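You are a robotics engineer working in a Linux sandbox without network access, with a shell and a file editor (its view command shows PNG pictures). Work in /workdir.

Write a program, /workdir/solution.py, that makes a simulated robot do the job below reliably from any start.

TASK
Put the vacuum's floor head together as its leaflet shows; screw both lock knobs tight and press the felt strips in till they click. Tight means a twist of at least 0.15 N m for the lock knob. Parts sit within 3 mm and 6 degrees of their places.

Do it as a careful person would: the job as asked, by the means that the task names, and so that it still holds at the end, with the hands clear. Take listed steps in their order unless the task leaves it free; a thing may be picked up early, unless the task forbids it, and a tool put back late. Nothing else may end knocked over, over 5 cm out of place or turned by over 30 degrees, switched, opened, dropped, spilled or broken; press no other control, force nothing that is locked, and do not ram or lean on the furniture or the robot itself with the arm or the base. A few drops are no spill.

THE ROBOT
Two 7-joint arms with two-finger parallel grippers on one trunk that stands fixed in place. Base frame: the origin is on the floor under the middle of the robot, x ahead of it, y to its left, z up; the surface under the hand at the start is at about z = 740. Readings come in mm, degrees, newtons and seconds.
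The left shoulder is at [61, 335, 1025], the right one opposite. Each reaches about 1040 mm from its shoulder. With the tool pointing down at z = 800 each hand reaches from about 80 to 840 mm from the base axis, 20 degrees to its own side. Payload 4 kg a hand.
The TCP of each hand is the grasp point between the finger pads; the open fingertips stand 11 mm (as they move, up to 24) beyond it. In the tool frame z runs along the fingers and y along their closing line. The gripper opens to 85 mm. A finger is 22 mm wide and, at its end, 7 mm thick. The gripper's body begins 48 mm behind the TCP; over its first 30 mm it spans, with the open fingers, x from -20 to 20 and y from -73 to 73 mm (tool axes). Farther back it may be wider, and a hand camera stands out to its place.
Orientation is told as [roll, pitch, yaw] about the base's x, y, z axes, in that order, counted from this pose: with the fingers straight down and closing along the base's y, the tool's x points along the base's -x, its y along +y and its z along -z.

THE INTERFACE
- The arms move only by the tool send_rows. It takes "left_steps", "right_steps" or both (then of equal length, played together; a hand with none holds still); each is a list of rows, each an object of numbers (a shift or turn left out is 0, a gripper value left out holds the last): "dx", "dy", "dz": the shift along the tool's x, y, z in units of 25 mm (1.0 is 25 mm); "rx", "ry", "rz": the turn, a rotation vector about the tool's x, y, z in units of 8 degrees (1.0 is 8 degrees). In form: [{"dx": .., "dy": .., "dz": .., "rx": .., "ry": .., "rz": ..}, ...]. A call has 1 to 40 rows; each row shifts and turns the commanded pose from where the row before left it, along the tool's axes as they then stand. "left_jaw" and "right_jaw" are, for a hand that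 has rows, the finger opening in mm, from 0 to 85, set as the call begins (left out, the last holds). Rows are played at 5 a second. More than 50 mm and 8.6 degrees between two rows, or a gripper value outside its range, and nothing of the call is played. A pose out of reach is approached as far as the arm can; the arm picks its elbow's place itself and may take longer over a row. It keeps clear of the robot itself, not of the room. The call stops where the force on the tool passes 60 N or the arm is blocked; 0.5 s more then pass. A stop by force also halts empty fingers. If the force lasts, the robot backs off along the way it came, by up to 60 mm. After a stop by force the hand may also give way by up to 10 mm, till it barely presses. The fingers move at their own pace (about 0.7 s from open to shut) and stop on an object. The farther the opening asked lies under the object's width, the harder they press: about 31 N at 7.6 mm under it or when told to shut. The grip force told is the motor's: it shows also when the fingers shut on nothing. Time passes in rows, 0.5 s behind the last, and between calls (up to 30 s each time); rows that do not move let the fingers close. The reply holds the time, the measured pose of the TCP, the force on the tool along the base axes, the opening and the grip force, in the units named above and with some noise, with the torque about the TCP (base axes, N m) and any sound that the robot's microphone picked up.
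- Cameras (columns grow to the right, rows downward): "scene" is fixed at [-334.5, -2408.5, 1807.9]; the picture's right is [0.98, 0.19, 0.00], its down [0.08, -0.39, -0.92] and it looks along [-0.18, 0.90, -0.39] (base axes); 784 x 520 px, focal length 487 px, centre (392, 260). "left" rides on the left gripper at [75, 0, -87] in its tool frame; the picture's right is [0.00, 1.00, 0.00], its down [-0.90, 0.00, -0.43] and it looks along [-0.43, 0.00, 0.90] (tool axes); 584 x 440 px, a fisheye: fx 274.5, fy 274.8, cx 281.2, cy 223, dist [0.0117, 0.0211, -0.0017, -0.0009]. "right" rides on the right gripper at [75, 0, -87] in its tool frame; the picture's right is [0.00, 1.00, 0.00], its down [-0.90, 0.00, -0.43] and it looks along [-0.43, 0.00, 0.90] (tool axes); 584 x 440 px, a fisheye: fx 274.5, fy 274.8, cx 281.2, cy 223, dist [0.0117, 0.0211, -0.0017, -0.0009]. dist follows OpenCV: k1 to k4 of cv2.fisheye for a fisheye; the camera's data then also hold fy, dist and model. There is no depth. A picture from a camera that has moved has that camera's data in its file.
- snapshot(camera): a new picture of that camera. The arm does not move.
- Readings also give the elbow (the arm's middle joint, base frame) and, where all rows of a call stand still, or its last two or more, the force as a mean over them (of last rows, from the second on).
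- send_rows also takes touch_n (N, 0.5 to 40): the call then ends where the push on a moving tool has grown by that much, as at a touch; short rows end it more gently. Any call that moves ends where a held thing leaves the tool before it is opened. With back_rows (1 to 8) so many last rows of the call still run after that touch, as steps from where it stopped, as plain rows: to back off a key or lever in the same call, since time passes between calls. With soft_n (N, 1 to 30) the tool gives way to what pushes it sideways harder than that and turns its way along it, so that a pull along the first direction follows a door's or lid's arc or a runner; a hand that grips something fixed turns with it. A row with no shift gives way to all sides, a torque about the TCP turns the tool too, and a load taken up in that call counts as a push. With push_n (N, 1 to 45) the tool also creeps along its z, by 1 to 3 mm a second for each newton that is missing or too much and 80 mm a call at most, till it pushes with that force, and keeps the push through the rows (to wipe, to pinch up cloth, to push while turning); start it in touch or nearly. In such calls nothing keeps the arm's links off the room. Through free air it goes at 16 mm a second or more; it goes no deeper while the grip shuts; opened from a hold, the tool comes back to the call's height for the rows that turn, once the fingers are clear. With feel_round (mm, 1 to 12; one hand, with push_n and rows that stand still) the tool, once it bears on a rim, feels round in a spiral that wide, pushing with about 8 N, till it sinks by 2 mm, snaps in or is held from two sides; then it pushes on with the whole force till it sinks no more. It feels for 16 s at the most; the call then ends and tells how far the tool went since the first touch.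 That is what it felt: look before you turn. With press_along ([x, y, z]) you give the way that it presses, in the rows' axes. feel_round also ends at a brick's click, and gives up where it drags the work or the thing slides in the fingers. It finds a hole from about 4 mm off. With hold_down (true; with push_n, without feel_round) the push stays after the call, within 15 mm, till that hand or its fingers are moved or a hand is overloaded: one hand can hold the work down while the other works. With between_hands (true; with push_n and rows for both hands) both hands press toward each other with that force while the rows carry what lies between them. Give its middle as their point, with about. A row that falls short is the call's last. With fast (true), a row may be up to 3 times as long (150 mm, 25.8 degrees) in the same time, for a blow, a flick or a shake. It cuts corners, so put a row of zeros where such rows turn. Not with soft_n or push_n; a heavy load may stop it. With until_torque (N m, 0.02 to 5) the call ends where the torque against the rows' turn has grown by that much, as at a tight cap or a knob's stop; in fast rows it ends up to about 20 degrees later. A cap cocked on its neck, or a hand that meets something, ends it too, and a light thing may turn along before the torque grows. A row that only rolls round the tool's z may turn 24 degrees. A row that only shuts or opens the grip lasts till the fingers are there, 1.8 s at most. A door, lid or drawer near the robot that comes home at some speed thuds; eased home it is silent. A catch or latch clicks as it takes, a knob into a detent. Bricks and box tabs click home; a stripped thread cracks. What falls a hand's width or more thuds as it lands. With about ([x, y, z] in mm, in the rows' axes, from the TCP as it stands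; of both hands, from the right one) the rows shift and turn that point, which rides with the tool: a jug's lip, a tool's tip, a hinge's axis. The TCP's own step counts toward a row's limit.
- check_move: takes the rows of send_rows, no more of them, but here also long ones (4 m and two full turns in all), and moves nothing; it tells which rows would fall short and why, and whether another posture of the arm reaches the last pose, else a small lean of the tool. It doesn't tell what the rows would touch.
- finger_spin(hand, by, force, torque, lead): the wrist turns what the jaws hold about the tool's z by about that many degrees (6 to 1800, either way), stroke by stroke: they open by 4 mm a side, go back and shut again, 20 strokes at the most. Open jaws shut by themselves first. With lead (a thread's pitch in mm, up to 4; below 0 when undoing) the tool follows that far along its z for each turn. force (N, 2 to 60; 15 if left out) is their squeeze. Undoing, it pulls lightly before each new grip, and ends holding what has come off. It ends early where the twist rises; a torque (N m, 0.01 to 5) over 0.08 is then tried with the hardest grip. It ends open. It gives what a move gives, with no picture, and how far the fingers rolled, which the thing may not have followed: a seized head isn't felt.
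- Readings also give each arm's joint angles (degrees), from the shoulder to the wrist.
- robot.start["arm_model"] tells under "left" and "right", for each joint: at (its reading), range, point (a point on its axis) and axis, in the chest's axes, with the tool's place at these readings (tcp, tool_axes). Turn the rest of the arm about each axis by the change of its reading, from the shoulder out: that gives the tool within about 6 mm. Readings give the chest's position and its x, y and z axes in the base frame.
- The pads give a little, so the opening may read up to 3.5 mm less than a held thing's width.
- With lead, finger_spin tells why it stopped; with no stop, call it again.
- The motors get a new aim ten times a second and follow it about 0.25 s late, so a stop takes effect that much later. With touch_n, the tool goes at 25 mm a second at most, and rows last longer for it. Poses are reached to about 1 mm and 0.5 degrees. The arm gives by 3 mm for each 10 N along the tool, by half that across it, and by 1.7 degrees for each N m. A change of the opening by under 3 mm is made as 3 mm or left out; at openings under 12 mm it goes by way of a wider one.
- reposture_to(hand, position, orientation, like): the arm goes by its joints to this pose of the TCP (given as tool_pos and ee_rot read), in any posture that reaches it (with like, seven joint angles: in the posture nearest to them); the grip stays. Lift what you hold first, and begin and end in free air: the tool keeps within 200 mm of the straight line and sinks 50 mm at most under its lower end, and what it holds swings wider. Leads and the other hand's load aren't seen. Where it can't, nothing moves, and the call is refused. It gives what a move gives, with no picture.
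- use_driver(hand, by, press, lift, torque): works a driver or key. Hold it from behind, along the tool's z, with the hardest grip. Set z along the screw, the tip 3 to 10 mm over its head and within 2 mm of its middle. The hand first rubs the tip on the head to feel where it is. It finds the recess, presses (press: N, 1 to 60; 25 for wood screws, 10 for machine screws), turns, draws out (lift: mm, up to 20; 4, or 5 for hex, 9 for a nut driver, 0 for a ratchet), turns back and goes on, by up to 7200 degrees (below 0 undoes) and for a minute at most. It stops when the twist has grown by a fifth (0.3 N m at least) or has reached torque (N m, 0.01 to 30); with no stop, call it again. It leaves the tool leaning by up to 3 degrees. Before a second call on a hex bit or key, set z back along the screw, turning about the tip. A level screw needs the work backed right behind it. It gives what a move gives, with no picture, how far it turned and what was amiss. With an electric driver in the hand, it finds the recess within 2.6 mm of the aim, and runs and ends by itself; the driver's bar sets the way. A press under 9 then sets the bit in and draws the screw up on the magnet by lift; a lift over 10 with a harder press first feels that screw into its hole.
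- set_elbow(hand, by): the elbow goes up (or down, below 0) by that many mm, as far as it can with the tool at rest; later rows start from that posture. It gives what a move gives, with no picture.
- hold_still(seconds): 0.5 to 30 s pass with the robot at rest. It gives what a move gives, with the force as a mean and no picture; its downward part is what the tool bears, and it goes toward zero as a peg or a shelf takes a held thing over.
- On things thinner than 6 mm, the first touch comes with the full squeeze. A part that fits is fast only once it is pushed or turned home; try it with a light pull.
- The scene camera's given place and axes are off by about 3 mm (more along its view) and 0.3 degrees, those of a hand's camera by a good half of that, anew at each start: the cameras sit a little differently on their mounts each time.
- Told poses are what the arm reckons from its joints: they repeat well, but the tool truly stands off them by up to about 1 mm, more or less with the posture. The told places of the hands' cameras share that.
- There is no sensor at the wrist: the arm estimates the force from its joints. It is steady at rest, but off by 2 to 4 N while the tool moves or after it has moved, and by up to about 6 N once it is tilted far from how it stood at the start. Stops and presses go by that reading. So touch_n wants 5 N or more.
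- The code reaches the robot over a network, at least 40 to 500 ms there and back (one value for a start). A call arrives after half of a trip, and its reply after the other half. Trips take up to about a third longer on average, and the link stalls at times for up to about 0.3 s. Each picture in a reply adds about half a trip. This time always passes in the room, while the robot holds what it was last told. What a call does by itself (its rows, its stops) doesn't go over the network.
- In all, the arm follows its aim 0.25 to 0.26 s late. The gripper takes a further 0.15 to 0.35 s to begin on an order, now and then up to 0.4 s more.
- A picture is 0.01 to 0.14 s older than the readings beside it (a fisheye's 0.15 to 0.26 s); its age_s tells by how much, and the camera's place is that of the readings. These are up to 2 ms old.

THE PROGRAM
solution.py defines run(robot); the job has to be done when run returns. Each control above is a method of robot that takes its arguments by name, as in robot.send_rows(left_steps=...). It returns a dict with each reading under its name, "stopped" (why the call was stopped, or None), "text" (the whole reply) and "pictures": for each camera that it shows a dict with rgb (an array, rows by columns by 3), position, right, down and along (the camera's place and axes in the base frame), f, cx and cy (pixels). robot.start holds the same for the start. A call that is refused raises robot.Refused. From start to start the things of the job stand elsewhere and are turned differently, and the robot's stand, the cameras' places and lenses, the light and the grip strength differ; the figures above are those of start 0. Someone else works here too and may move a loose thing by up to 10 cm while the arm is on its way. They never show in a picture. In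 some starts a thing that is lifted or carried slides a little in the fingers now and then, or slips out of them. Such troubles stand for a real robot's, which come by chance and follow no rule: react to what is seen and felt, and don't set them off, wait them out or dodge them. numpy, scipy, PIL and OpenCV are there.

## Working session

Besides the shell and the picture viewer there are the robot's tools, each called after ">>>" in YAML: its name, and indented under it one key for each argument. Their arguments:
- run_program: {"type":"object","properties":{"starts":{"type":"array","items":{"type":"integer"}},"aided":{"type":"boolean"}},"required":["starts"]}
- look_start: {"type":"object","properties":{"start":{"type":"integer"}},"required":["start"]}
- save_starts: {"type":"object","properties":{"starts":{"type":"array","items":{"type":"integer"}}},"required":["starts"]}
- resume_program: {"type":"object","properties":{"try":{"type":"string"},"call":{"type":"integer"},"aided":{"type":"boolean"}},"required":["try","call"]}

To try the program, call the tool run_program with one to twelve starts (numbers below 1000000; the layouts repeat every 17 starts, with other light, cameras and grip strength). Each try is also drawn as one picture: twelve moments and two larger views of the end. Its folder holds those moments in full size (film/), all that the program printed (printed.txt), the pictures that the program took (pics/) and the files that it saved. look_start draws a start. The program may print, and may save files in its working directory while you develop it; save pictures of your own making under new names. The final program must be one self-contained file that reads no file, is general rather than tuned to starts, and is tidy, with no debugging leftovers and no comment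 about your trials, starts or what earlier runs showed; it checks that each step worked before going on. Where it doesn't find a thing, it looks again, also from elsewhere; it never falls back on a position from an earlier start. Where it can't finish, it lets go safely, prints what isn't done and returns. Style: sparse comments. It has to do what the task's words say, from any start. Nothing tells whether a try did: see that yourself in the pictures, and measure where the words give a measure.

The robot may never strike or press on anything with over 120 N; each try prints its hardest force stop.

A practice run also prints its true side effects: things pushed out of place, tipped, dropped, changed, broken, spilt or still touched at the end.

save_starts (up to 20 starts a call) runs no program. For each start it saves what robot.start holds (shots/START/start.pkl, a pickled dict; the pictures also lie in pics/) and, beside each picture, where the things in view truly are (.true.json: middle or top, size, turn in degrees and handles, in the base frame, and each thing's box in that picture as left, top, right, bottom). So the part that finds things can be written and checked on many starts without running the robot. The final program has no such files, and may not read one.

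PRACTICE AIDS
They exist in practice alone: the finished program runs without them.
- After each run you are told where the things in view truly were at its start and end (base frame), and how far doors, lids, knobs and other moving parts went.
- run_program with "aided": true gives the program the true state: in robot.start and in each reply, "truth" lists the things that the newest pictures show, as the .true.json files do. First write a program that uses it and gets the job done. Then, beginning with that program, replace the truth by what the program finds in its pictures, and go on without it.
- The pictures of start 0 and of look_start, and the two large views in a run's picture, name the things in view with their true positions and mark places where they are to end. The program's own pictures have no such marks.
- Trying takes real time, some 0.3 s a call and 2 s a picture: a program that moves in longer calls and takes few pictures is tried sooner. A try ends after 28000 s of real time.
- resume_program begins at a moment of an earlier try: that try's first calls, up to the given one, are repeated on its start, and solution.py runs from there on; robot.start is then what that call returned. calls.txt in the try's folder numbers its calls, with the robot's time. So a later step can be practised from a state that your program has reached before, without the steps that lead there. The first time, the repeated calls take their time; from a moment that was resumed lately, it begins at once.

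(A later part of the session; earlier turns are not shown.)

View /tmp/a.png

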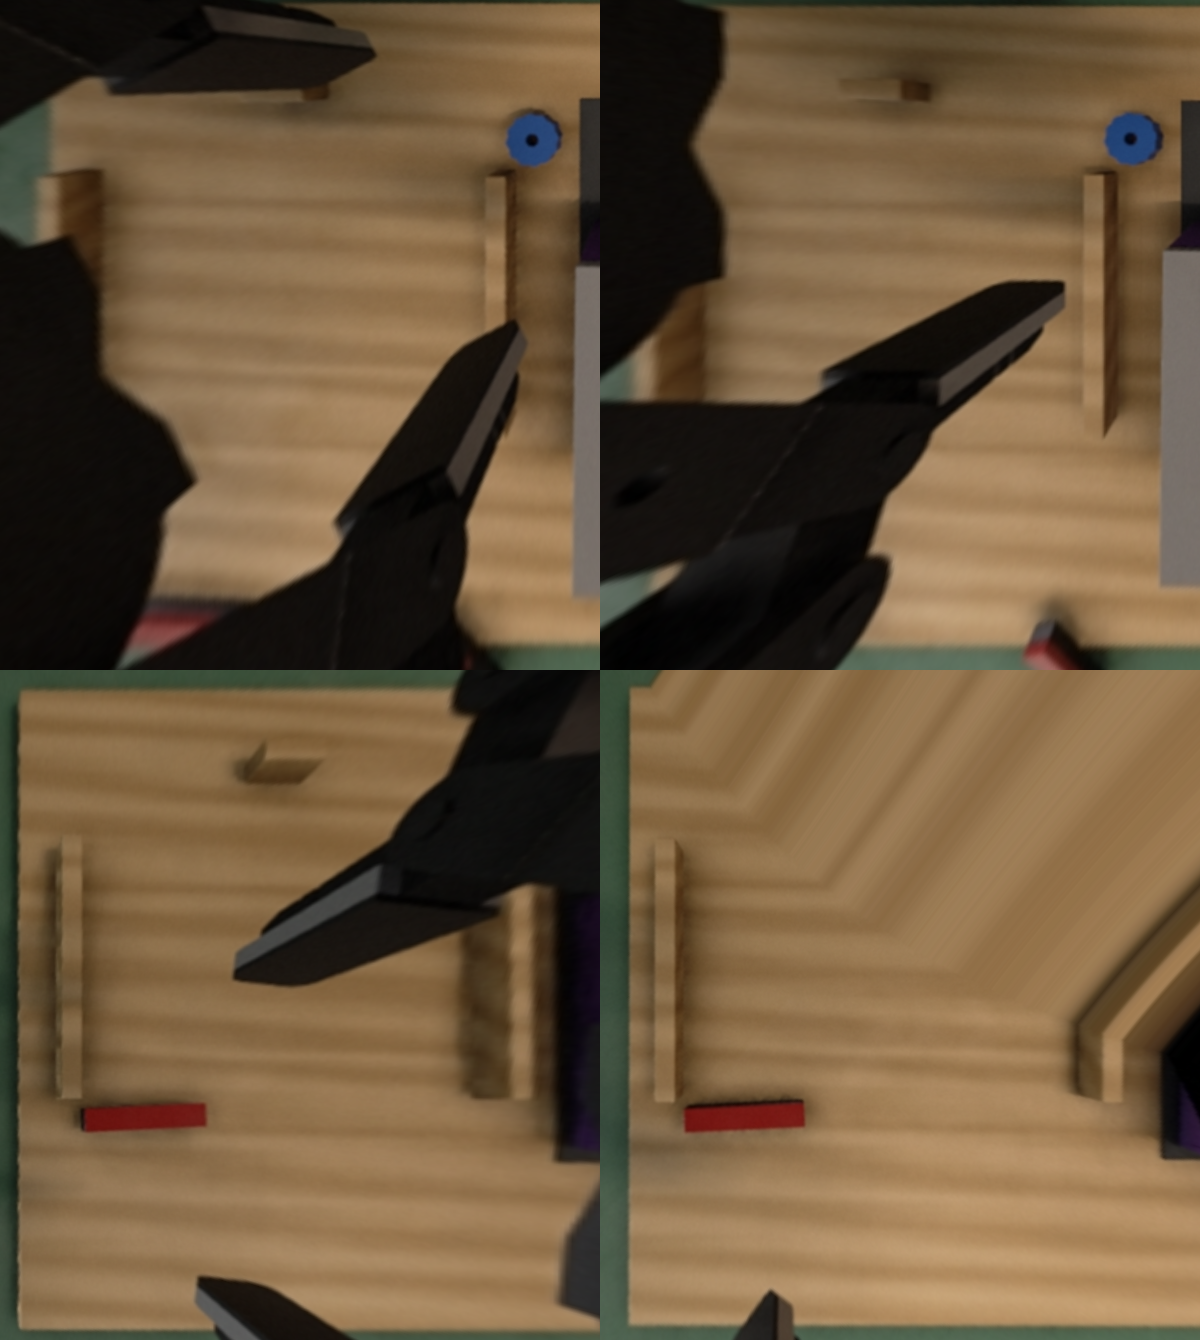

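```bash
cd /workdir/dev; cat src/30_view.py src/40_find.py
```

```text
# Pictures

SHADES = np.float32((np.arange(256) / 128 + 0.03) ** 0.65 * 160)


def tints(rgb):
    """Per pixel: red over green, blue over green and brightness, as logarithms."""
    v = np.log(cv2.GaussianBlur(rgb.astype(np.float32), (0, 0), 0.7) + 6)
    return np.dstack([v[..., 0] - v[..., 1], v[..., 2] - v[..., 1], v.max(2)])


def wood_tint(rgb):
    """The board's tint in a picture: it tells the camera's colour cast and exposure."""
    v = tints(rgb)[::3, ::3].reshape(-1, 3)
    v = v[v[:, 2] > 4.3]
    tint = np.array([0.19, -0.33, 5.1])
    for reach in (0.14, 0.1, 0.07, 0.07):
        near = v[norm(v[:, :2] - tint[:2], axis=1) < reach]
        if len(near) > 100:
            tint = np.median(near, axis=0)
    return tint


def likelihood(v, mixture):
    total = np.float32(1e-5)
    for weight, *values in mixture:
        whiten = np.zeros((3, 3), np.float32)
        whiten[np.tril_indices(3)] = values[3:]
        w = cv2.transform(v, np.c_[whiten.T, -whiten.T @ values[:3]])
        total = total + weight * np.prod(np.diag(whiten)) * np.exp(cv2.transform(w * w, np.full((1, 3), -0.5)))
    return total


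def lookup(image, uv):
    uv = uv.astype(np.float32)
    return cv2.remap(image, uv[..., 0], uv[..., 1], cv2.INTER_LINEAR, borderMode=cv2.BORDER_REPLICATE)


def camera_pose(picture):
    axes = np.stack([picture['right'], picture['down'], picture['along']], 1)
    return frame(Rotation.from_matrix(axes).as_matrix(), picture['position'])


class View:
    """A hand camera's picture, with the poses of camera and tool."""

    def __init__(self, picture, told, tool, gap, mount, wood):
        self.rgb, self.told, self.tool, self.gap, self.wood = picture['rgb'], told, tool, gap, wood
        self.set_mount(mount)
        self.focal = np.float32([picture['f'], picture['fy']])
        self.centre = np.float32([picture['cx'], picture['cy']]) - 0.5
        self.dist = np.float32(picture['dist'])
        self.open = self._unobstructed()
        self._odds = {}

    @property
    def shades(self):
        return cv2.LUT(self.rgb, SHADES)

    def set_mount(self, mount):
        self.pose = self.told @ mount
        self.eye = self.pose[:3, 3]

    def _stretch(self, theta):
        t, k = theta * theta, self.dist
        return 1 + t * (k[0] + t * (k[1] + t * (k[2] + t * k[3])))

    def project(self, points):
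        p = np.float32(np.asarray(points) - self.eye) @ np.float32(self.pose[:3, :3])
        r = np.hypot(p[..., 0], p[..., 1]) + 1e-9
        theta = np.minimum(np.arctan2(r, p[..., 2]), 1.5)
        return self.centre + self.focal * p[..., :2] * (theta * self._stretch(theta) / r)[..., None]

    def rays(self, uv):
        q = (np.asarray(uv) - self.centre) / self.focal
        r = norm(q, axis=-1, keepdims=True) + 1e-9
        theta = r
        for _ in range(5):
            theta = r / self._stretch(theta)
        return np.concatenate([q / r * np.sin(theta), np.cos(theta)], -1) @ self.pose[:3, :3].T

    @cached_property
    def coarse_rays(self):
        """The rays of every second pixel, in the camera's axes."""
        uv = np.dstack(np.meshgrid(*(np.arange(0, n, 2) for n in self.open.shape[::-1])))
        return np.float32(self.rays(uv) @ self.pose[:3, :3])

    def at_height(self, uv, z):
        rays = self.rays(uv)
        return self.eye + rays * (z - self.eye[2]) / np.minimum(rays[..., 2:], -0.05)

    def _unobstructed(self):
        mask = np.zeros(self.rgb.shape[:2], np.uint8)
        cv2.circle(mask, tuple(int(c) for c in self.centre), 288, 1, -1)
        mask[:4], mask[-4:], mask[:, :4], mask[:, -4:] = 0, 0, 0, 0
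        hand = gripper(round(self.gap))
        corners = np.array(list(itertools.product((-1, 0, 1), repeat=3)))
        for middle, half in zip(hand.middles[3:], hand.halves[3:]):
            uv = self.project(apply(self.tool, middle + corners * (half + 0.4)))
            cv2.fillConvexPoly(mask, cv2.convexHull(np.round(uv).astype(np.int32)), 0)
        mask[int(self.project(apply(self.tool, (0, 0, -42)))[1]):] = 0
        return mask

    def pixels(self, uv):
        height, width = self.open.shape
        return (np.clip(uv[..., 1] + 0.5, 0, height - 1).astype(int),
                np.clip(uv[..., 0] + 0.5, 0, width - 1).astype(int))

    def shows(self, points):
        return self.open[self.pixels(self.project(points))] > 0

    def hidden(self, points, bodies):
        out = np.zeros(len(points), bool)
        for shape, pose in bodies:
            back = inv(pose)
            eye, local = apply(back, self.eye), apply(back, points)
            near = norm(np.cross(unit(local - eye), shape.middle - eye), axis=1) < shape.radius
            if near.any():
                out[near] |= shape.hides(eye, local[near])
        return out

    def edges(self, body, others=()):
        """The body's visible edge points: place, pixel, normal in the picture and px per mm across the edge."""
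        points, ways = body.shape.edges(apply(inv(body.pose), self.eye))
        points, ways = apply(body.pose, points), ways @ body.pose[:3, :3].T
        across = np.cross(unit(points - self.eye), ways)
        keep = (norm(across, axis=1) > 0.2) & self.shows(points) & ~self.hidden(points, others)
        points, ways, across = points[keep], ways[keep], across[keep]
        uv = self.project(points)
        normals = unit(self.project(points + 0.1 * ways) - uv)[:, ::-1] * (1, -1)
        gain = ((self.project(points + 0.1 * unit(across)) - uv) * normals).sum(1) * 10
        return points, uv, normals, unit(across) * gain[:, None], norm(across, axis=1)

    def edge_offsets(self, uv, normals, spread):
        """Distance to the likeliest edge in the picture along each normal, and how clear that edge is."""
        reach = max(2.0, 2.5 * spread)
        steps = np.arange(-reach - 1, reach + 1.01, 0.5)
        line = uv[:, None] + steps[:, None] * normals[:, None]
        beside = normals[:, None, ::-1] * (1.5, -1.5)
        profile = sum(np.split(lookup(self.shades, np.vstack([line - beside, line, line + beside])), 3)) / 3
        slope = norm(profile[:, 2:] - profile[:, :-2], axis=2)
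        inner, steps = slope[:, 1:-1], steps[2:-2]
        peaks = (inner >= slope[:, 2:]) & (inner > slope[:, :-2])
        merit = peaks * np.minimum(inner, 25) * np.exp(-0.5 * (steps / spread / 1.5) ** 2)
        rows, best = np.arange(len(uv)), merit.argmax(1)
        a, b, c = (slope[rows, best + k] for k in range(3))
        clear = (merit.max(1) > 0) * np.clip((b - 3) / 10, 0, 1)
        return np.where(clear > 0, steps[best] + 0.25 * (a - c) / np.minimum(a - 2 * b + c, -1e-6), 0), clear

    @cached_property
    def grain(self):
        """Per pixel, the edges nearby as a complex number: their clearness, at twice their angle."""
        smooth = cv2.GaussianBlur(self.shades, (0, 0), 0.8)
        way = cv2.Sobel(smooth, -1, 0, 1, scale=1 / 8) - 1j * cv2.Sobel(smooth, -1, 1, 0, scale=1 / 8)
        way = (way * way).sum(2).astype(np.complex64)
        size = np.sqrt(np.abs(way)) + 1e-3
        way *= np.clip((size - 1) / 4, 0, 1) / size / cv2.dilate(size, np.ones((3, 3))) * self.open
        return cv2.GaussianBlur(way.real, (0, 0), 1) + 1j * cv2.GaussianBlur(way.imag, (0, 0), 1)

    def odds(self, name):
        """Per pixel, from -1 to 1: is it this colour rather than another?"""
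        if not self._odds:
            v = (tints(self.rgb) - self.wood).astype(np.float32)
            fits = {colour: likelihood(v, mixture) for colour, mixture in COLOURS.items()}
            for colour, own in fits.items():
                alike = {c for group in ALIKE if colour in group for c in group} | {colour}
                rival = np.max([f for c, f in fits.items() if c not in alike | BLENDS], axis=0)
                self._odds[colour] = (np.tanh(np.log(own / (rival + 0.01)) / 3) * self.open * 127).astype(np.int8)
        return self._odds[name] / np.float32(127)


def edge_terms(view, body, others, spread):
    """What a picture says about a body: points, px per mm, misses in px, weights and the share borne out."""
    points, uv, normals, gain, length = view.edges(body, others)
    if len(points) < 4:
        return points, gain, length * 0, length * 0, np.array([0, 1e-6])
    offsets, clear = view.edge_offsets(uv, normals, spread)
    weights = length * clear / (1 + (offsets / spread / 0.7) ** 2) * min(0.7, 150 / len(points)) / spread ** 2
    return points, gain, offsets, weights, np.array([length @ (clear * np.exp(-0.8 * offsets ** 2)), length.sum()])


def levers(points, gain, about):
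    """Pixels per mm and per degree of a motion in the frame `about`."""
    axes = about[:3, :3]
    return np.c_[gain @ axes, np.cross(points - about[:3, 3], gain) @ axes * np.pi / 180]


def fit(body, views, others=(), slack=(5, 5, 5, 10, 10, 10), spreads=(3, 2, 1.4, 1, 0.8), about=None, start=None):
    """Moves the body until its edges lie on the pictures' edges.

    slack says how far it may be from the given pose, in the frame `about`. Returns the pose and the share of
    its edges that the pictures bear out.
    """
    shape, given = body
    about = given @ shift(*shape.middle) if about is None else about
    prior = 1 / np.square(slack, dtype=float)
    v = np.zeros(6) if start is None else untwist(inv(about) @ start @ inv(given) @ about)
    pose, borne = about @ twist(v) @ inv(about) @ given, np.ones(2)
    for spread in spreads:
        matrix, vector, borne = np.diag(prior), -prior * v, np.zeros(2)
        for view in views:
            points, gain, offsets, weights, share = edge_terms(view, Body(shape, pose), others, spread)
            rows = levers(points, gain, about @ shift(*v[:3]))
            matrix += rows.T @ (rows * weights[:, None])
            vector += rows.T @ (weights * offsets)
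            borne += share
        step = np.linalg.solve(matrix, vector)
        v = np.r_[v[:3] + step[:3], untwist(turn(step[3:], 1) @ turn(v[3:], 1))[3:]]
        pose = about @ twist(v) @ inv(about) @ given
    return pose, borne[0] / borne[1]


def calibrate(views, shell, height_slack=5):
    """Finds the shell's pose together with how the camera truly sits on the hand."""
    slack = np.r_[20, 20, height_slack, 0.15, 0.15, 10, 2, 2, 2, 0.2, 0.2, 0.2,
                  np.tile(np.repeat([0.25, 0.05], 3), len(views))]
    prior, v = 1 / slack ** 2, np.zeros(len(slack))
    for spread in (5, 4, 4, 3, 3, 2.5, 2.5, 2, 2, 1.5, 1.5, 1.2, 1, 0.8, 0.8):
        matrix, vector, borne = np.diag(prior), -prior * v, np.zeros(2)
        pose = shell @ twist(v[:6])
        for k, view in enumerate(views):
            own = slice(12 + 6 * k, 18 + 6 * k)
            view.set_mount(twist(v[6:12] + v[own]))
            points, gain, offsets, weights, share = edge_terms(view, Body(SHELL, pose), (), spread)
            rows = np.zeros((len(points), len(v)))
            rows[:, :6] = levers(points, gain, pose)
            rows[:, 6:12] = rows[:, own] = -levers(points, gain, view.pose)
            matrix += rows.T @ (rows * weights[:, None])
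            vector += rows.T @ (weights * offsets)
            borne += share
        v += np.linalg.solve(matrix, vector)
    return shell @ twist(v[:6]), twist(v[6:12]), borne[0] / borne[1]


# Finding things

EDGE_WORTH = 12
FACES = np.vstack([np.eye(3), 1e-4 - np.eye(3)])


def twists(vs):
    poses = np.tile(np.eye(4), (len(vs), 1, 1))
    poses[:, :3, :3], poses[:, :3, 3] = Rotation.from_rotvec(vs[:, 3:], degrees=True).as_matrix(), vs[:, :3]
    return poses


class Evidence:
    """The colour maps of a shape round a place, with what other bodies hide there blanked out."""

    def __init__(self, shape, place, views, others, board=None, reach=15):
        self.shape, self.others, self.views, self.maps = shape, others, [], []
        self.names, self.index = np.unique(shape.skin_sample[3], return_inverse=True)
        for view in views:
            uv = np.dstack(np.meshgrid(*(np.arange(0, n, 2) for n in view.open.shape[::-1])))
            sight = place - view.eye
            rays = view.coarse_rays @ view.pose[:3, :3].T
            near = (rays @ unit(sight) > np.cos(np.arctan((shape.radius + reach) / norm(sight))))
            near &= view.open[::2, ::2] > 0
            if near.sum() < 20:
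                continue
            near[near] = ~view.hidden(view.at_height(uv[near], place[2]), others)
            if board is not None:
                near[near] = apply(inv(board), view.at_height(uv[near], board[2, 3] + TABLE.hi[2]))[:, 0] > TABLE.lo[0]
            near = cv2.erode(cv2.resize(near.astype(np.uint8), view.open.shape[::-1]), np.ones((2, 2)))
            self.views.append(view)
            self.maps.append(np.array([view.odds(name) * near for name in self.names], np.float16))

    def match(self, poses):
        """For each pose: a score from colours and edges, the share of right colours, and the area in view."""
        if len(poses) > 200:
            return in_chunks(self.match, poses, 200)
        points, normals, areas, _, seen = self.shape.skin_sample
        creases, ways, lengths = self.shape.edge_sample
        world = np.float32(apply(poses, np.vstack([points, creases, creases + ways])))
        colour, edges, whole = np.zeros(len(poses)), np.zeros(len(poses)), np.full(len(poses), 1e-6)
        for view, maps in zip(self.views, self.maps):
            eye = np.einsum('nij,ni->nj', poses[:, :3, :3], view.eye - poses[:, :3, 3])
            side = ((eye - self.shape.middle) @ DIRECTIONS.T).argmax(1)
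            sight = np.float32(eye[:, None] - points)
            weight = np.maximum((sight * normals).sum(2), 0) / norm(sight, axis=2) ** 3 * areas * seen[side]
            weight *= view.focal[0] ** 2
            on_skin, on_edge, ahead = np.split(view.project(world), [len(points), len(points) + len(creases)], 1)
            values = np.float32(maps[(self.index, *view.pixels(on_skin))])
            colour += (weight * values).sum(1)
            whole += (weight * (values != 0)).sum(1)
            way = (ahead - on_edge) @ np.array([1, -1j], np.complex64)
            along = (view.grain[view.pixels(on_edge)] * way * way).real / (np.abs(way) + 1e-6)
            edges += ((along - 0.25 * np.abs(way)) * lengths[side]).sum(1)
        return colour + EDGE_WORTH * edges, colour / whole, whole

    def middle(self, place):
        """Where the rays through the middle of the colour patch meet."""
        guess = place
        for _ in range(4):
            matrix = np.diag([1e-3, 1e-3, 0.15])
            vector = matrix @ guess
            for view, maps in zip(self.views, self.maps):
                rows, columns = np.nonzero(maps[list(self.names).index(self.shape.solids[0].colour)] > 0.3)
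                rays = view.rays(np.c_[columns, rows])
                rays = rays[norm(np.cross(rays, place - view.eye), axis=1) < self.shape.radius]
                if len(rays) > 10:
                    across = np.eye(3) - np.outer(*[unit(rays.mean(0))] * 2)
                    matrix, vector = matrix + across, vector + across @ view.eye
            place = np.linalg.solve(matrix, vector)
        return place

    def sift(self, pose, slack, about=None, rounds=7):
        """Improves the pose by drawing poses round it and keeping the best."""
        about = shift(*apply(pose, self.shape.middle)) if about is None else about
        rng, mean, root = np.random.default_rng(0), np.zeros(6), np.diag(np.array(slack, float))
        for _ in range(rounds):
            vs = mean + rng.standard_normal((70, 6)) @ root.T
            score, _, whole = self.match(about @ twists(vs) @ inv(about) @ pose)
            best = vs[np.argsort(0.002 * whole.mean() * ((vs / slack) ** 2).sum(1) - score)[:12]]
            root = np.linalg.cholesky(0.7 * (best - mean).T @ (best - mean) / 12 + 0.15 * root @ root.T)
            mean = best.mean(0)
        return about @ twist(mean) @ inv(about) @ pose


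Finding = namedtuple('Finding', 'pose colour edges score')


def finding(evidence, pose, slack, about=None):
    """Refines a pose by colours, then by edges."""
    about = shift(*apply(pose, evidence.shape.middle)) if about is None else about
    pose, support = fit(Body(evidence.shape, pose), evidence.views, evidence.others, slack, (2, 1.4, 1, 0.8, 0.8),
                        about, evidence.sift(pose, slack, about))
    (score,), (colour,), _ = evidence.match(pose[None])
    return Finding(pose, colour, support, score)


def distinct(shape, poses, scores, count):
    """The best few poses that are unlike each other."""
    chosen = []
    for k in np.argsort(-scores):
        if all(np.hypot(*apart(shape, poses[k], other) * (4, 1)) > 28 for other in chosen):
            chosen.append(poses[k])
            if len(chosen) == count:
                break
    return chosen


def small_findings(shape, place, views, others, board, floor):
    """Poses of a small thing near the place, flat on each of its sides or tilted any way."""
    middle = Evidence(shape, place, views, others, board).middle(place)
    evidence, found = Evidence(shape, middle, views, others, board), []
    for ups, flat, count in [([up], True, 3) for up in FACES] + [(DIRECTIONS[:30], False, 8), (DIRECTIONS[30::2], False, 6)]:
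        poses = np.array([shift(*centre) @ turn(Z, yaw) @ swing(up, Z) @ shift(*-shape.middle)
                          for up in ups for yaw in range(0, 360, 15) for centre in (middle, place)[:1 + flat]])
        if flat:
            poses[:, 2, 3] += floor(place) - apply(poses, shape.skin)[:, :, 2].min(1)
        slack = (4, 4, 0.6, 0.3, 0.3, 10) if flat else (4, 4, 4, 12, 12, 12)
        found += [finding(evidence, pose, slack) for pose in distinct(shape, poses, evidence.match(poses)[0], count)]
    return evidence, found


def large_findings(shape, place, views, others, board, floor):
    """Poses of a large thing that lies roughly level, with its middle up to a hand's width from the place."""
    evidence = Evidence(shape, np.r_[place[:2], board[2, 3] + 30], views, others, board, reach=120)
    turns = np.array([turn(Z, yaw) @ shift(*-shape.middle) for yaw in range(0, 360, 12)])
    poses = np.concatenate([shift(place[0] + x, place[1] + y, board[2, 3] + z) @ turns for x, y, z in itertools.product(
        range(-108, 109, 24), range(-108, 109, 24), (15, 45))])
    rough = [evidence.sift(pose, (14, 14, 12, 7, 7, 6), rounds=10)
             for pose in distinct(shape, poses, evidence.match(poses)[0], 6)]
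    if shape is BRUSH:
        rough += [pose @ shift(y=6) @ turn(Z, 180) @ shift(y=-6) for pose in rough]
    return evidence, [finding(evidence, pose, (4, 4, 4, 2.5, 2.5, 2)) for pose in rough]


def search(shape, place, views, others, board, floor):
    """The best pose of a thing that lies near the place. floor gives the height under points."""
    evidence, found = (large_findings if shape.large else small_findings)(shape, place, views, others, board, floor)
    most = max(max(f.score for f in found), 1)
    supports = others + [Body(BOARD, board), Body(TABLE, board)]

    def merit(f):
        skin = apply(f.pose, (BRISTLES if shape is BRUSH else shape).skin_sample[0])
        afloat = abs(min(support.distance(apply(inv(pose), skin)).min() for support, pose in supports))
        return (0.7 * f.score / most + 1.2 * f.edges + 0.04 * (abs(f.pose[2, :3]).max() > 0.9995)
                + 0.08 * (upright(shape, f.pose)[2, 2] > 0.55) - 0.02 * min(max(afloat - 2, 0), 8))

    return refine(evidence, max(found, key=merit).pose)


def top_side(pose):
    """The axis of a pose that points most upward."""
    return max(FACES, key=lambda way: pose[2, :3] @ way)


def refine(evidence, pose):
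    """Fits a thing anew near a known pose; what is nearly level is taken to lie level."""
    shape = evidence.shape
    pose = upright(shape, pose)
    up = pose[:3, :3] @ top_side(pose)
    if angle(up, Z) < (1.5 if shape.large else 7):
        middle = shift(*apply(pose, shape.middle))
        found = finding(evidence, middle @ swing(up, Z) @ inv(middle) @ pose, (2, 2, 0.5, 0.2, 0.2, 4))
    else:
        found = finding(evidence, pose, (2, 2, 2, *[2 if shape.large else 5] * 3))
    return found._replace(pose=upright(shape, found.pose))


def best_views(place, views, count):
    """Near views of a place, from different sides."""
    views, chosen = [v for v in views if v.shows(place + 12 * np.vstack([np.eye(3), -np.eye(3)])).all()], []
    while views and len(chosen) < count:
        chosen.append(min(views, key=lambda v: norm(v.eye - place) * (1 + angle(v.eye - place, Z) ** 2 / 6000) * (
            1 + sum(max(0, 1 - angle(v.eye - place, c.eye - place) / 25) for c in chosen))))
        views.remove(chosen[-1])
    return chosen


def twins(shape):
    """The turns that leave a shape looking the same, besides spinning a round one."""
    half_turns = {MOTOR: [Y], BLOCK: [Z], FELT: [Z], KNOB: [X], IDLER: [Z], ROLLER: [Z], WHEEL: [Z]}.get(shape, [])
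    return [np.eye(4)] + [shift(*shape.middle) @ turn(axis, 180) @ shift(*-shape.middle) for axis in half_turns]


SPIN_AXIS = {KNOB: Z, IDLER: Y, ROLLER: Y, WHEEL: Y, BRUSH: Y}


def nearest_twin(shape, pose, other):
    """The pose that looks the same and is turned least from the other one."""
    poses = [pose @ twin for twin in twins(shape)]
    if shape in SPIN_AXIS:
        axis = SPIN_AXIS[shape]
        poses = [frame((swing(other[:3, :3] @ axis, p[:3, :3] @ axis) @ other)[:3, :3], p[:3, 3]) for p in poses]
    return max(poses, key=lambda p: np.trace(p[:3, :3].T @ other[:3, :3]))


def upright(shape, pose):
    pose = max((pose @ twin for twin in twins(shape)), key=lambda p: p[2, 2] + 1e-3 * p[1, 1])
    if SPIN_AXIS.get(shape) is Y:
        pose = nearest_twin(shape, pose, turn(Z, heading(pose[:3, 1]) - 90))
    return pose


def apart(shape, a, b):
    """Distance and angle between two poses of a shape."""
    a = nearest_twin(shape, a, b)
    return np.array([norm(apply(a, shape.middle) - apply(b, shape.middle)), norm(untwist(inv(a) @ b)[3:])])


def spots(shape, views, others, grids, count):
    """The places on level grids, one over another, where the pictures agree most on a patch of the shape's colours."""
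    points, total, seen = grids.reshape(-1, 3), 0, 0.7
    for view in views:
        open_ = view.shows(points) & (norm(points - view.eye, axis=1) < 430)
        open_[open_] = ~view.hidden(points[open_], others)
        odds = view.odds('bright' if shape in (MOTOR, BLOCK) else shape.solids[0].colour)
        total = total + open_ * (odds[view.pixels(view.project(points))] + 1) / 2
        seen = seen + open_
    cell = norm((grids[0, 0, 1] - grids[0, 0, 0])[:2])
    patches = np.array([cv2.GaussianBlur(share, (0, 0), 5 / cell) - cv2.GaussianBlur(share, (0, 0), shape.radius / cell)
                        for share in np.float32(total / seen).reshape(grids.shape[:3])])
    patch, layer = patches.max(0), patches.argmax(0)
    peaks = np.argwhere((patch == cv2.dilate(patch, np.ones((7, 7)))) & (patch > 0.06))
    return [grids[layer[i, j], i, j] for i, j in sorted(peaks, key=lambda p: -patch[tuple(p)])[:count]]
```

```bash
cd /workdir/dev; cat src/50_arm.py src/60_grips.py
```

```text
# The arms

STILL = {'dx': 0.0}
KNOB_PITCH = 1.0
MOST_LAG = np.array([2, 2, 1.5, 0.7, 0.7, 0.7])
ELBOW_UP = [-50, 10, 0, 105, 0, 65, 0]


def close_to(a, b, mm=4, degrees=2.5):
    miss = untwist(inv(a) @ b)
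    return norm(miss[:3]) < mm and norm(miss[3:]) < degrees


def between(a, b, step):
    """Poses along the straight line from a to b."""
    offset, rotation = b[:3, 3] - a[:3, 3], untwist(b @ inv(a))[3:]
    n = int(np.ceil(max(norm(offset) / step, norm(rotation) / 8, 1e-3)))
    return [shift(*offset * k / n) @ turned(a, turn(rotation, k / n)) for k in range(1, n + 1)]


class Arm:
    def __init__(self, robot, side):
        self.robot, self.side = robot, side
        self.out = 1 if side == 'left' else -1
        self.home = tool_pose((280, self.out * 600, 1030), self.out * 230)
        start = robot.start
        model = start['arm_model'][side]
        joints = np.array(model['point']) @ np.array(start['chest axes']) + start['chest position']
        self.shoulder = joints[1]
        self.upper, self.fore = norm(joints[3] - joints[1]), norm(joints[5] - joints[3])
        self.hand = norm(np.subtract(model['tcp'], model['point'][5]))
        self.mount, self.offset, self.clicked = np.eye(4), np.zeros(3), False
        self.wood = wood_tint(start['pictures'][side]['rgb'])
        self.read(start)
        self.aim, self.lag = self.pose, np.zeros(6)
        self.camera = inv(self.pose) @ camera_pose(start['pictures'][side])
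        self.first_view = self.view(start)

    def read(self, reply):
        roll, pitch, yaw = reply[self.side + '_ee_rot']
        position = reply[self.side + '_tool_pos'] + self.offset
        self.pose = shift(*position) @ turn(Z, yaw) @ turn(Y, pitch) @ turn(X, roll) @ DOWN
        self.gap = reply[self.side + '_finger_gap']
        self.squeeze = reply[self.side + '_finger_force']
        self.joints = np.array(reply[self.side + '_joint angles'], float)
        self.clicked |= re.search('heard:.*(snap|click)', reply['text']) is not None
        return reply

    def wrist(self, tools):
        """Stretch of the arm (1 is straight), bend and roll of the wrist, with the elbow up."""
        line = tools[..., :3, 3] - self.hand * tools[..., :3, 2] - self.shoulder
        length = norm(line, axis=-1, keepdims=True).clip(150, self.upper + self.fore - 0.01)
        way = unit(line)
        up = unit(Z - way * way[..., 2:])
        along = (self.upper ** 2 - self.fore ** 2 + length ** 2) / (2 * length)
        rise = np.sqrt(np.maximum(self.upper ** 2 - along ** 2, 0))
        elbow = along * way + rise * unit(up + 0.2 * self.out * np.cross(up, way))
        forearm = np.einsum('...i,...ij->...j', unit(line - elbow), tools[..., :3, :3])
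        return norm(line, axis=-1) / (self.upper + self.fore), angle(forearm, Z), -heading(forearm.T)

    def strain(self, tools):
        """Grows toward the limits of the arm; below 1 the pose is within them."""
        stretch, bend, roll = self.wrist(tools)
        ends = np.array([tools[..., :3, 3], tools[..., :3, 3] - self.hand * tools[..., :3, 2]])
        ahead, across = ends[..., 0].min(0), (-self.out * ends[..., 1]).max(0)
        return np.max([(stretch - 0.89) / 0.1, (0.52 - stretch) / 0.15, (bend - 92) / 18, (35 - bend) / 22,
                       (abs(roll) - 125) / 38, (270 - ahead) / 130, (across - 120) / 280], axis=0).clip(0)

    def eased(self, tool):
        """The pose, leaning toward the shoulder as much as it takes to reach it."""
        axis = unit(np.cross(tool[:3, 3] - self.shoulder, Z))
        for lean in range(0, 40, 3):
            leaning = turned(tool, turn(axis, lean))
            if self.wrist(leaning)[0] < 0.985:
                break
        return leaning

    def rows(self, poses):
        steps = [untwist(inv(a) @ b) / (25, 25, 25, 8, 8, 8) for a, b in zip([self.aim] + poses, poses)]
        return [dict(zip(('dx', 'dy', 'dz', 'rx', 'ry', 'rz'), map(float, step))) for step in steps]

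    def send(self, rows, jaw=None, **options):
        if jaw is not None:
            options[self.side + '_jaw'] = float(np.clip(jaw, 0, 85))
        try:
            return self.read(self.robot.send_rows(**{self.side + '_steps': rows}, **options))
        except self.robot.Refused as refusal:
            raise Trouble(f'a move was refused: {refusal}') from None

    def play(self, poses, jaw=None, **options):
        """Runs through the poses, a row each. Returns why it stopped early, if it did."""
        for first in range(0, len(poses), 40):
            start, some = self.aim, poses[first:first + 40]
            stopped = self.send(self.rows(some), jaw, **options)['stopped']
            self.aim = some[-1]
            if stopped:
                way = unit(self.aim[:3, 3] - start[:3, 3])
                self.aim = shift(*way * (way @ (self.pose - self.aim)[:3, 3])) @ self.aim
            if not close_to(self.aim, self.pose) or 'measured one' in (stopped or ''):
                self.aim, stopped = self.pose, stopped or 'it fell short'
            if stopped:
                return stopped
        return None

    def move(self, goal, step=20, jaw=None, **options):
        return self.play(between(self.aim, goal, step), jaw, **options)

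    def route(self, a, b, step, wound):
        """Poses from a to b, rolling the way round that the last joint allows; wound is about its angle at a."""
        (yaw_a, lean_a), (yaw_b, lean_b) = yaw_and_lean(a), yaw_and_lean(b)
        roll = self.wrist(a)[2]
        roll += 360 * round((wound - roll) / 360)

        def poses(by):
            n = int(np.ceil(max(norm(b[:3, 3] - a[:3, 3]) / step, np.hypot(by, norm(lean_b - lean_a)) / 7.5, 1)))
            return [tool_pose(a[:3, 3] + (b - a)[:3, 3] * t, yaw_a + by * t, lean_a + (lean_b - lean_a) * t)
                    for t in np.arange(1, n + 1) / n]

        def final_roll(path):
            return abs(np.unwrap([roll] + [self.wrist(p)[2] for p in path], period=360)[-1])

        return min((poses(wrap(yaw_b - yaw_a) + k) for k in (0, -360, 360)), key=final_roll)

    def legs(self, stops, step=35):
        """The way through (pose, height) stops: each time up to that height, across and down. Height 0: straight."""
        legs, here, wound = [], self.aim, self.out * self.joints[6]
        for goal, height in stops:
            if height and not close_to(here, shift(z=(here - goal)[2, 3]) @ goal, 3, 3):
                over = [self.eased(shift(z=max(0, height - p[2, 3])) @ p) for p in (here, goal)]
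                legs += [between(here, over[0], 25), self.route(*over, step, wound)]
                here, wound = over[1], self.wrist(goal)[2]
            legs.append(between(here, goal, 20))
            here = goal
        return legs

    def in_reach(self, stops):
        legs = self.legs(stops)
        every = 1 + sum(map(len, legs)) // (40 - len(legs))
        rows = self.rows([pose for leg in legs for pose in leg[(len(leg) - 1) % every::every]])
        try:
            return 'fall short' not in self.robot.check_move(**{self.side + '_steps': rows})['text']
        except self.robot.Refused:
            return True

    def can_follow(self, stops):
        """Can the arm go through the stops? If not from here, an empty hand tries from its usual posture."""
        if self.in_reach(stops):
            return True
        if close_to(self.aim, self.home) or (self.squeeze > 5 and self.gap > 3):
            return False
        self.park()
        return self.in_reach(stops)

    def follow(self, goal, height, jaw=None, step=35):
        stopped = self.play(sum(self.legs([(goal, height)], step), []) + [goal], jaw)
        self.lag = np.zeros(6)
        return stopped

    def travel(self, goal, height, jaw=None, step=35):
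        if not self.can_follow([(goal, height)]):
            raise OutOfReach(f'the {self.side} hand cannot get there')
        stopped = self.follow(goal, height, jaw, step)
        if stopped == 'it fell short' and close_to(self.aim, goal, 15, 10):
            stopped = self.move(goal)
        if stopped:
            raise Trouble(f'the {self.side} hand did not get there: {stopped}')

    def park(self):
        """Takes the hand up and out to its side, and the arm into its usual posture."""
        for _ in range(3):
            if not close_to(self.aim, self.home):
                self.follow(self.home, 930)
        if close_to(self.aim, self.home) and self.joints[5] > 0 and abs(self.joints[2]) < 70:
            return
        if self.pose[2, 3] < 930:
            raise Trouble(f'the {self.side} hand does not come clear')
        try:
            self.read(self.robot.reposture_to(hand=self.side, position=(self.home[:3, 3] - self.offset).tolist(),
                                              orientation=[0, 0, float(yaw_of(self.home @ DOWN))], like=ELBOW_UP))
        except self.robot.Refused as refusal:
            raise Trouble(f'the {self.side} arm cannot change its posture: {refusal}') from None
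        self.aim = self.pose

    def close_in(self, poses, step=8, **options):
        """Goes through the poses one by one, making up at each for the miss at the last."""
        for pose in poses:
            stopped = self.move(pose @ twist(self.lag), step, **options)
            if stopped:
                return stopped
            self.lag = np.clip(self.lag + 0.7 * untwist(inv(self.pose) @ pose), -MOST_LAG, MOST_LAG)
        return None

    def jaws(self, opening):
        self.send([STILL] * 5, opening)

    def holds(self, width, askew=False):
        return -3.5 < self.gap - width < (9 if askew else 2) and self.squeeze > 5

    def spin(self, degrees, torque):
        try:
            reply = self.read(self.robot.finger_spin(hand=self.side, by=degrees, torque=torque,
                                                     lead=KNOB_PITCH if degrees > 0 else -KNOB_PITCH))
        except self.robot.Refused as refusal:
            raise Trouble(f'the wrist cannot turn here: {refusal}') from None
        self.aim = self.pose
        return reply['fingers rolled'], reply['stopped'] or ''

    def view(self, reply):
        picture = reply['pictures'][self.side]
        told = shift(*self.offset) @ camera_pose(picture)
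        return View(picture, told, told @ inv(self.camera), self.gap, self.mount, self.wood)

    def look(self):
        self.read(self.robot.hold_still(seconds=1.0))
        return self.view(self.robot.snapshot(camera=self.side))

    def viewpoint(self, target, roll, distance, slant=20, lean=(0, 0)):
        """A pose from which the camera sees the target, with about this roll of the wrist."""
        spot = self.camera[:3, 3] + distance * np.array([-np.sin(np.radians(slant)), 0, np.cos(np.radians(slant))])
        outward = target - self.shoulder
        tool = tool_pose(target, heading(outward) + 180 - roll) @ turn(X, lean[0]) @ turn(Y, lean[1])
        axis = unit(np.cross(outward, Z))
        poses = [turned(tool, turn(axis, extra)) @ shift(*-spot) for extra in (0, 5, -5, 10, -10, 16, -16, 22, 28, 35)]
        return next((p for p in poses if self.strain(p) < 0.9), min(poses, key=self.strain))


# Grips

Grip = namedtuple('Grip', 'axis width point depth cost feel', defaults=[0])
GRIPS = {
    THROAT: [Grip(Y, 37.8, (10, 0, 22), 5, 0), Grip(Z, 34.8, (12, 0, 17.4), 5, 0.5),
             Grip(X, 47.8, (0, 0, 17.4), 5, 2)],
    MOTOR: [Grip(X, 25.4, (0, 0, 11), 3, 0), Grip(Z, 19.6, (0, 0, 10), 4, 0.5), Grip(Y, 54.8, (0, -7.8, 10), 4, 2)],
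    BLOCK: [Grip(X, 22, (0, y, 31), 3.5, 0) for y in (-2.5, -0.5, 0.5, 2.5)] + [
        Grip(X, 22, (0, 0, 21), 3, 0.2), Grip(Y, 12, (0, 0, 21), 5, 0.2), Grip(Z, 34.9, (0, 0, 17.5), 3, 1)],
    IDLER: [Grip(Y, 5.8, (-6, 0, 0), -4.8, 0, 1.2), Grip(X, 23.5, (0, 0, 0), 3, 0.5)],
    BRUSH: [Grip(X, 34, (0, 0, 0), 7, 0)],
    WHEEL: [Grip(Y, 13.8, (0, 0, 0), -8, 0), Grip(X, 47.6, (0, 0, 0), 4, 0.5)],
    ROLLER: [Grip(Y, 19.8, (0, 0, 0), -4.5, 0, 1.6), Grip(X, 19.6, (0, 0, 0), 4, 0.5)],
    PLATE: [Grip(X, 7.6, (17, 0, 9), 4, 0)],
    KNOB: [Grip(X, 25.4, (0, 0, 6.5), 4, 0), Grip(Z, 11.6, (0, 0, 5.9), 3, 1)],
    FELT: [Grip(X, 11.7, (0, 0, 6), 3, 0), Grip(Y, 59.7, (0, 0, 4.7), 3, 0.5), Grip(Z, 9.5, (0, 0, 4.7), 3, 0.5)],
}
SPARE_GRIPS = {
    THROAT: [Grip(Y, 2.7, (-10, y, 22), 3, 1) for y in (-17.55, 17.55)] + [Grip(Z, 3, (-12, 0, 1.5), 3, 1)],
    BLOCK: [Grip(X, 22, (0, 0, 12), 3, 0.2), Grip(Y, 12, (0, 0, 12), 5, 0.2)],
    IDLER: [Grip(Y, 14.6, (0, 0, 0), 4, 0.5)],
    WHEEL: [Grip(Y, 24.4, (0, 0, 0), 4, 0.5)],
    ROLLER: [Grip(Y, 29.6, (0, 0, 0), 4, 0.5)],
}
LEANS = [0, 5, -5, 10, -10, 16, -16, 23, -23] + list(range(30, 331, 15))
Hold = namedtuple('Hold', 'tool width cost feel')
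Plan = namedtuple('Plan', 'arm hold opening pick target')


@lru_cache(maxsize=None)
def holds(shape, spare=False):
    """The ways to hold a shape, as poses of the tool in its frame. Spare ones also take it off-centre or barely."""
    grips, leans, shorts, asides = GRIPS[shape], LEANS, (0, 1.5, 3, 4.5, 6), (0,)
    if spare:
        grips = [grip for grip in grips + SPARE_GRIPS.get(shape, []) if shape is not BLOCK or grip.point[2] < 30]
        leans, shorts, asides = range(0, 360, 15), (0, 2.5, 5, 8, 12, 17), (0, 6, -6, 12, -12, 19, -19)
    found = []
    for grip, lean, short, aside in itertools.product(grips, leans, shorts, asides):
        if lean and grip.axis is SPIN_AXIS.get(shape):
            continue
        along = apply(turn(grip.axis, lean), X if grip.axis is Z else -Z)
        across, tip = np.cross(grip.axis, along), tip_depth(grip.width)
        tool = frame(np.c_[across, grip.axis, along], grip.point + (grip.depth - short - tip) * along + aside * across)
        skin = apply(inv(tool), shape.skin)
        pressed = ((abs(skin[:, 0]) < 11) & (skin[:, 2] < tip) & (abs(shape.normals @ grip.axis) > 0.85)
                   & (abs(abs(skin[:, 1]) - grip.width / 2) < (5 if shape is BRUSH else 1.5)))
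        area = min(shape.areas[pressed & (side * skin[:, 1] > 0)].sum() for side in (-1, 1))
        if area > (9 if spare else 25) and gripper(round(grip.width + 3)).distance(
                apply(inv(tool), shape.surface)).min() > 0.8:
            cost = grip.cost + 0.12 * short + 0.04 * abs(aside) + 20 / area
            found += [Hold(tool @ turn(Z, flip), grip.width, cost, grip.feel * (not spare)) for flip in (0, 180)]
    return found


def variants(shape, pose):
    """The poses in which a shape looks the same as in this one, and a small cost for each."""
    spins = range(0, 360, 15) if shape in SPIN_AXIS else [0]
    options = [(pose @ twin @ turn(SPIN_AXIS.get(shape, Z), spin), (k > 0) + (spin > 0))
               for k, twin in enumerate(twins(shape)) for spin in spins]
    return np.array([p for p, _ in options]), np.array([c for _, c in options]) * (0.6 if SPIN_AXIS.get(shape) is Y else 0)


def tilt(tools):
    return angle(tools[..., :3, 2], -Z)


def clearance(tool, gap, bodies):
    """How near the hand comes to any of the bodies, in mm, up to 10."""
    hand, least = gripper(round(gap)), 10
    for shape, pose in bodies:
        relative = inv(tool) @ pose
        if least > 0 and hand.distance(apply(relative, [shape.middle]))[0] < shape.radius + least:
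            points = apply(relative, shape.surface)
            points = points[((points > hand.lo - least) & (points < hand.hi + least)).all(1)]
            least = min(least, shape.distance(apply(inv(relative), hand.corners)).min(),
                        hand.distance(points).min(initial=10))
    return least


def crowding(room):
    return np.inf if room < 0.6 else 1.5 / room


def best_opening(tool, hold, body, others):
    """The cost and the width of the opening with which the fingers best come down round a thing."""
    best = np.inf, 0
    for extra in (6,) if hold.feel else (3.5, 6, 10, 16, 24):
        opening = min(hold.width + extra, 85)
        room = clearance(tool, opening, others)
        if room < 0.6:
            break
        best = min(best, (crowding(min(room, clearance(tool, opening, [body]) + 1)) + 0.4 * (extra < 6), opening))
    return best


def best_plan(arm_costs, body, ways, targets, target_costs, others, shunned, steepest, skews=(0,)):
    """The best of the ways to hold a thing, to take it and set it down at one of the targets; or None.

    shunned lists arms, poses of their tools and what it costs to come near these again.
    """
    sources, source_costs = variants(body.shape, body.pose)

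    def ranked(arm, tools, costs):
        strain, steep = arm.strain(tools), tilt(tools)
        costs = costs + 1.5 * strain ** 2 + steep / 25 + (steep / 40) ** 2 + sum(
            cost * ((tools[:, :3, :3] * pose[:3, :3]).sum((1, 2)) > 2.9) * (norm((tools - pose)[:, :3, 3], axis=1) < 40)
            for who, pose, cost in shunned if who is arm)
        return [(costs[k], tools[k], k) for k in np.argsort(costs) if strain[k] < 1 and steep[k] < steepest][:5]

    options = []
    for hold in ways:
        tip = shift(z=tip_depth(hold.width) - 5)
        picks = np.concatenate([sources @ hold.tool @ tip @ turn(X, skew) @ inv(tip) for skew in skews])
        pick_costs = np.concatenate([source_costs + (skew / 12) ** 2 for skew in skews])
        if tilt(picks).min() < steepest and tilt(targets @ hold.tool).min() < steepest:
            for arm, arm_cost in arm_costs.items():
                ends = ranked(arm, picks, pick_costs + arm_cost), ranked(arm, targets @ hold.tool, target_costs)
                if all(ends):
                    options.append((hold.cost + ends[0][0][0] + ends[1][0][0], arm, hold, *ends))
    best, least, openings = None, np.inf, {}

    def pick_option(hold, cost, tool, k):
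        if (id(hold), k) not in openings:
            openings[id(hold), k] = best_opening(tool, hold, body, others)
        return cost + openings[id(hold), k][0], openings[id(hold), k][1], tool

    for bound, arm, hold, picks, places in sorted(options, key=lambda option: option[0]):
        if bound + 0.6 > least:
            break
        pick_cost, opening, pick = min((pick_option(hold, *pick) for pick in picks), key=lambda option: option[0])
        if hold.cost + pick_cost + places[0][0] < least:
            place_cost, k = min((cost + crowding(clearance(tool, hold.width + 4, others)), k) for cost, tool, k in places)
            if hold.cost + pick_cost + place_cost < least:
                best, least = Plan(arm, hold, opening, pick, targets[k]), hold.cost + pick_cost + place_cost
    return best
```

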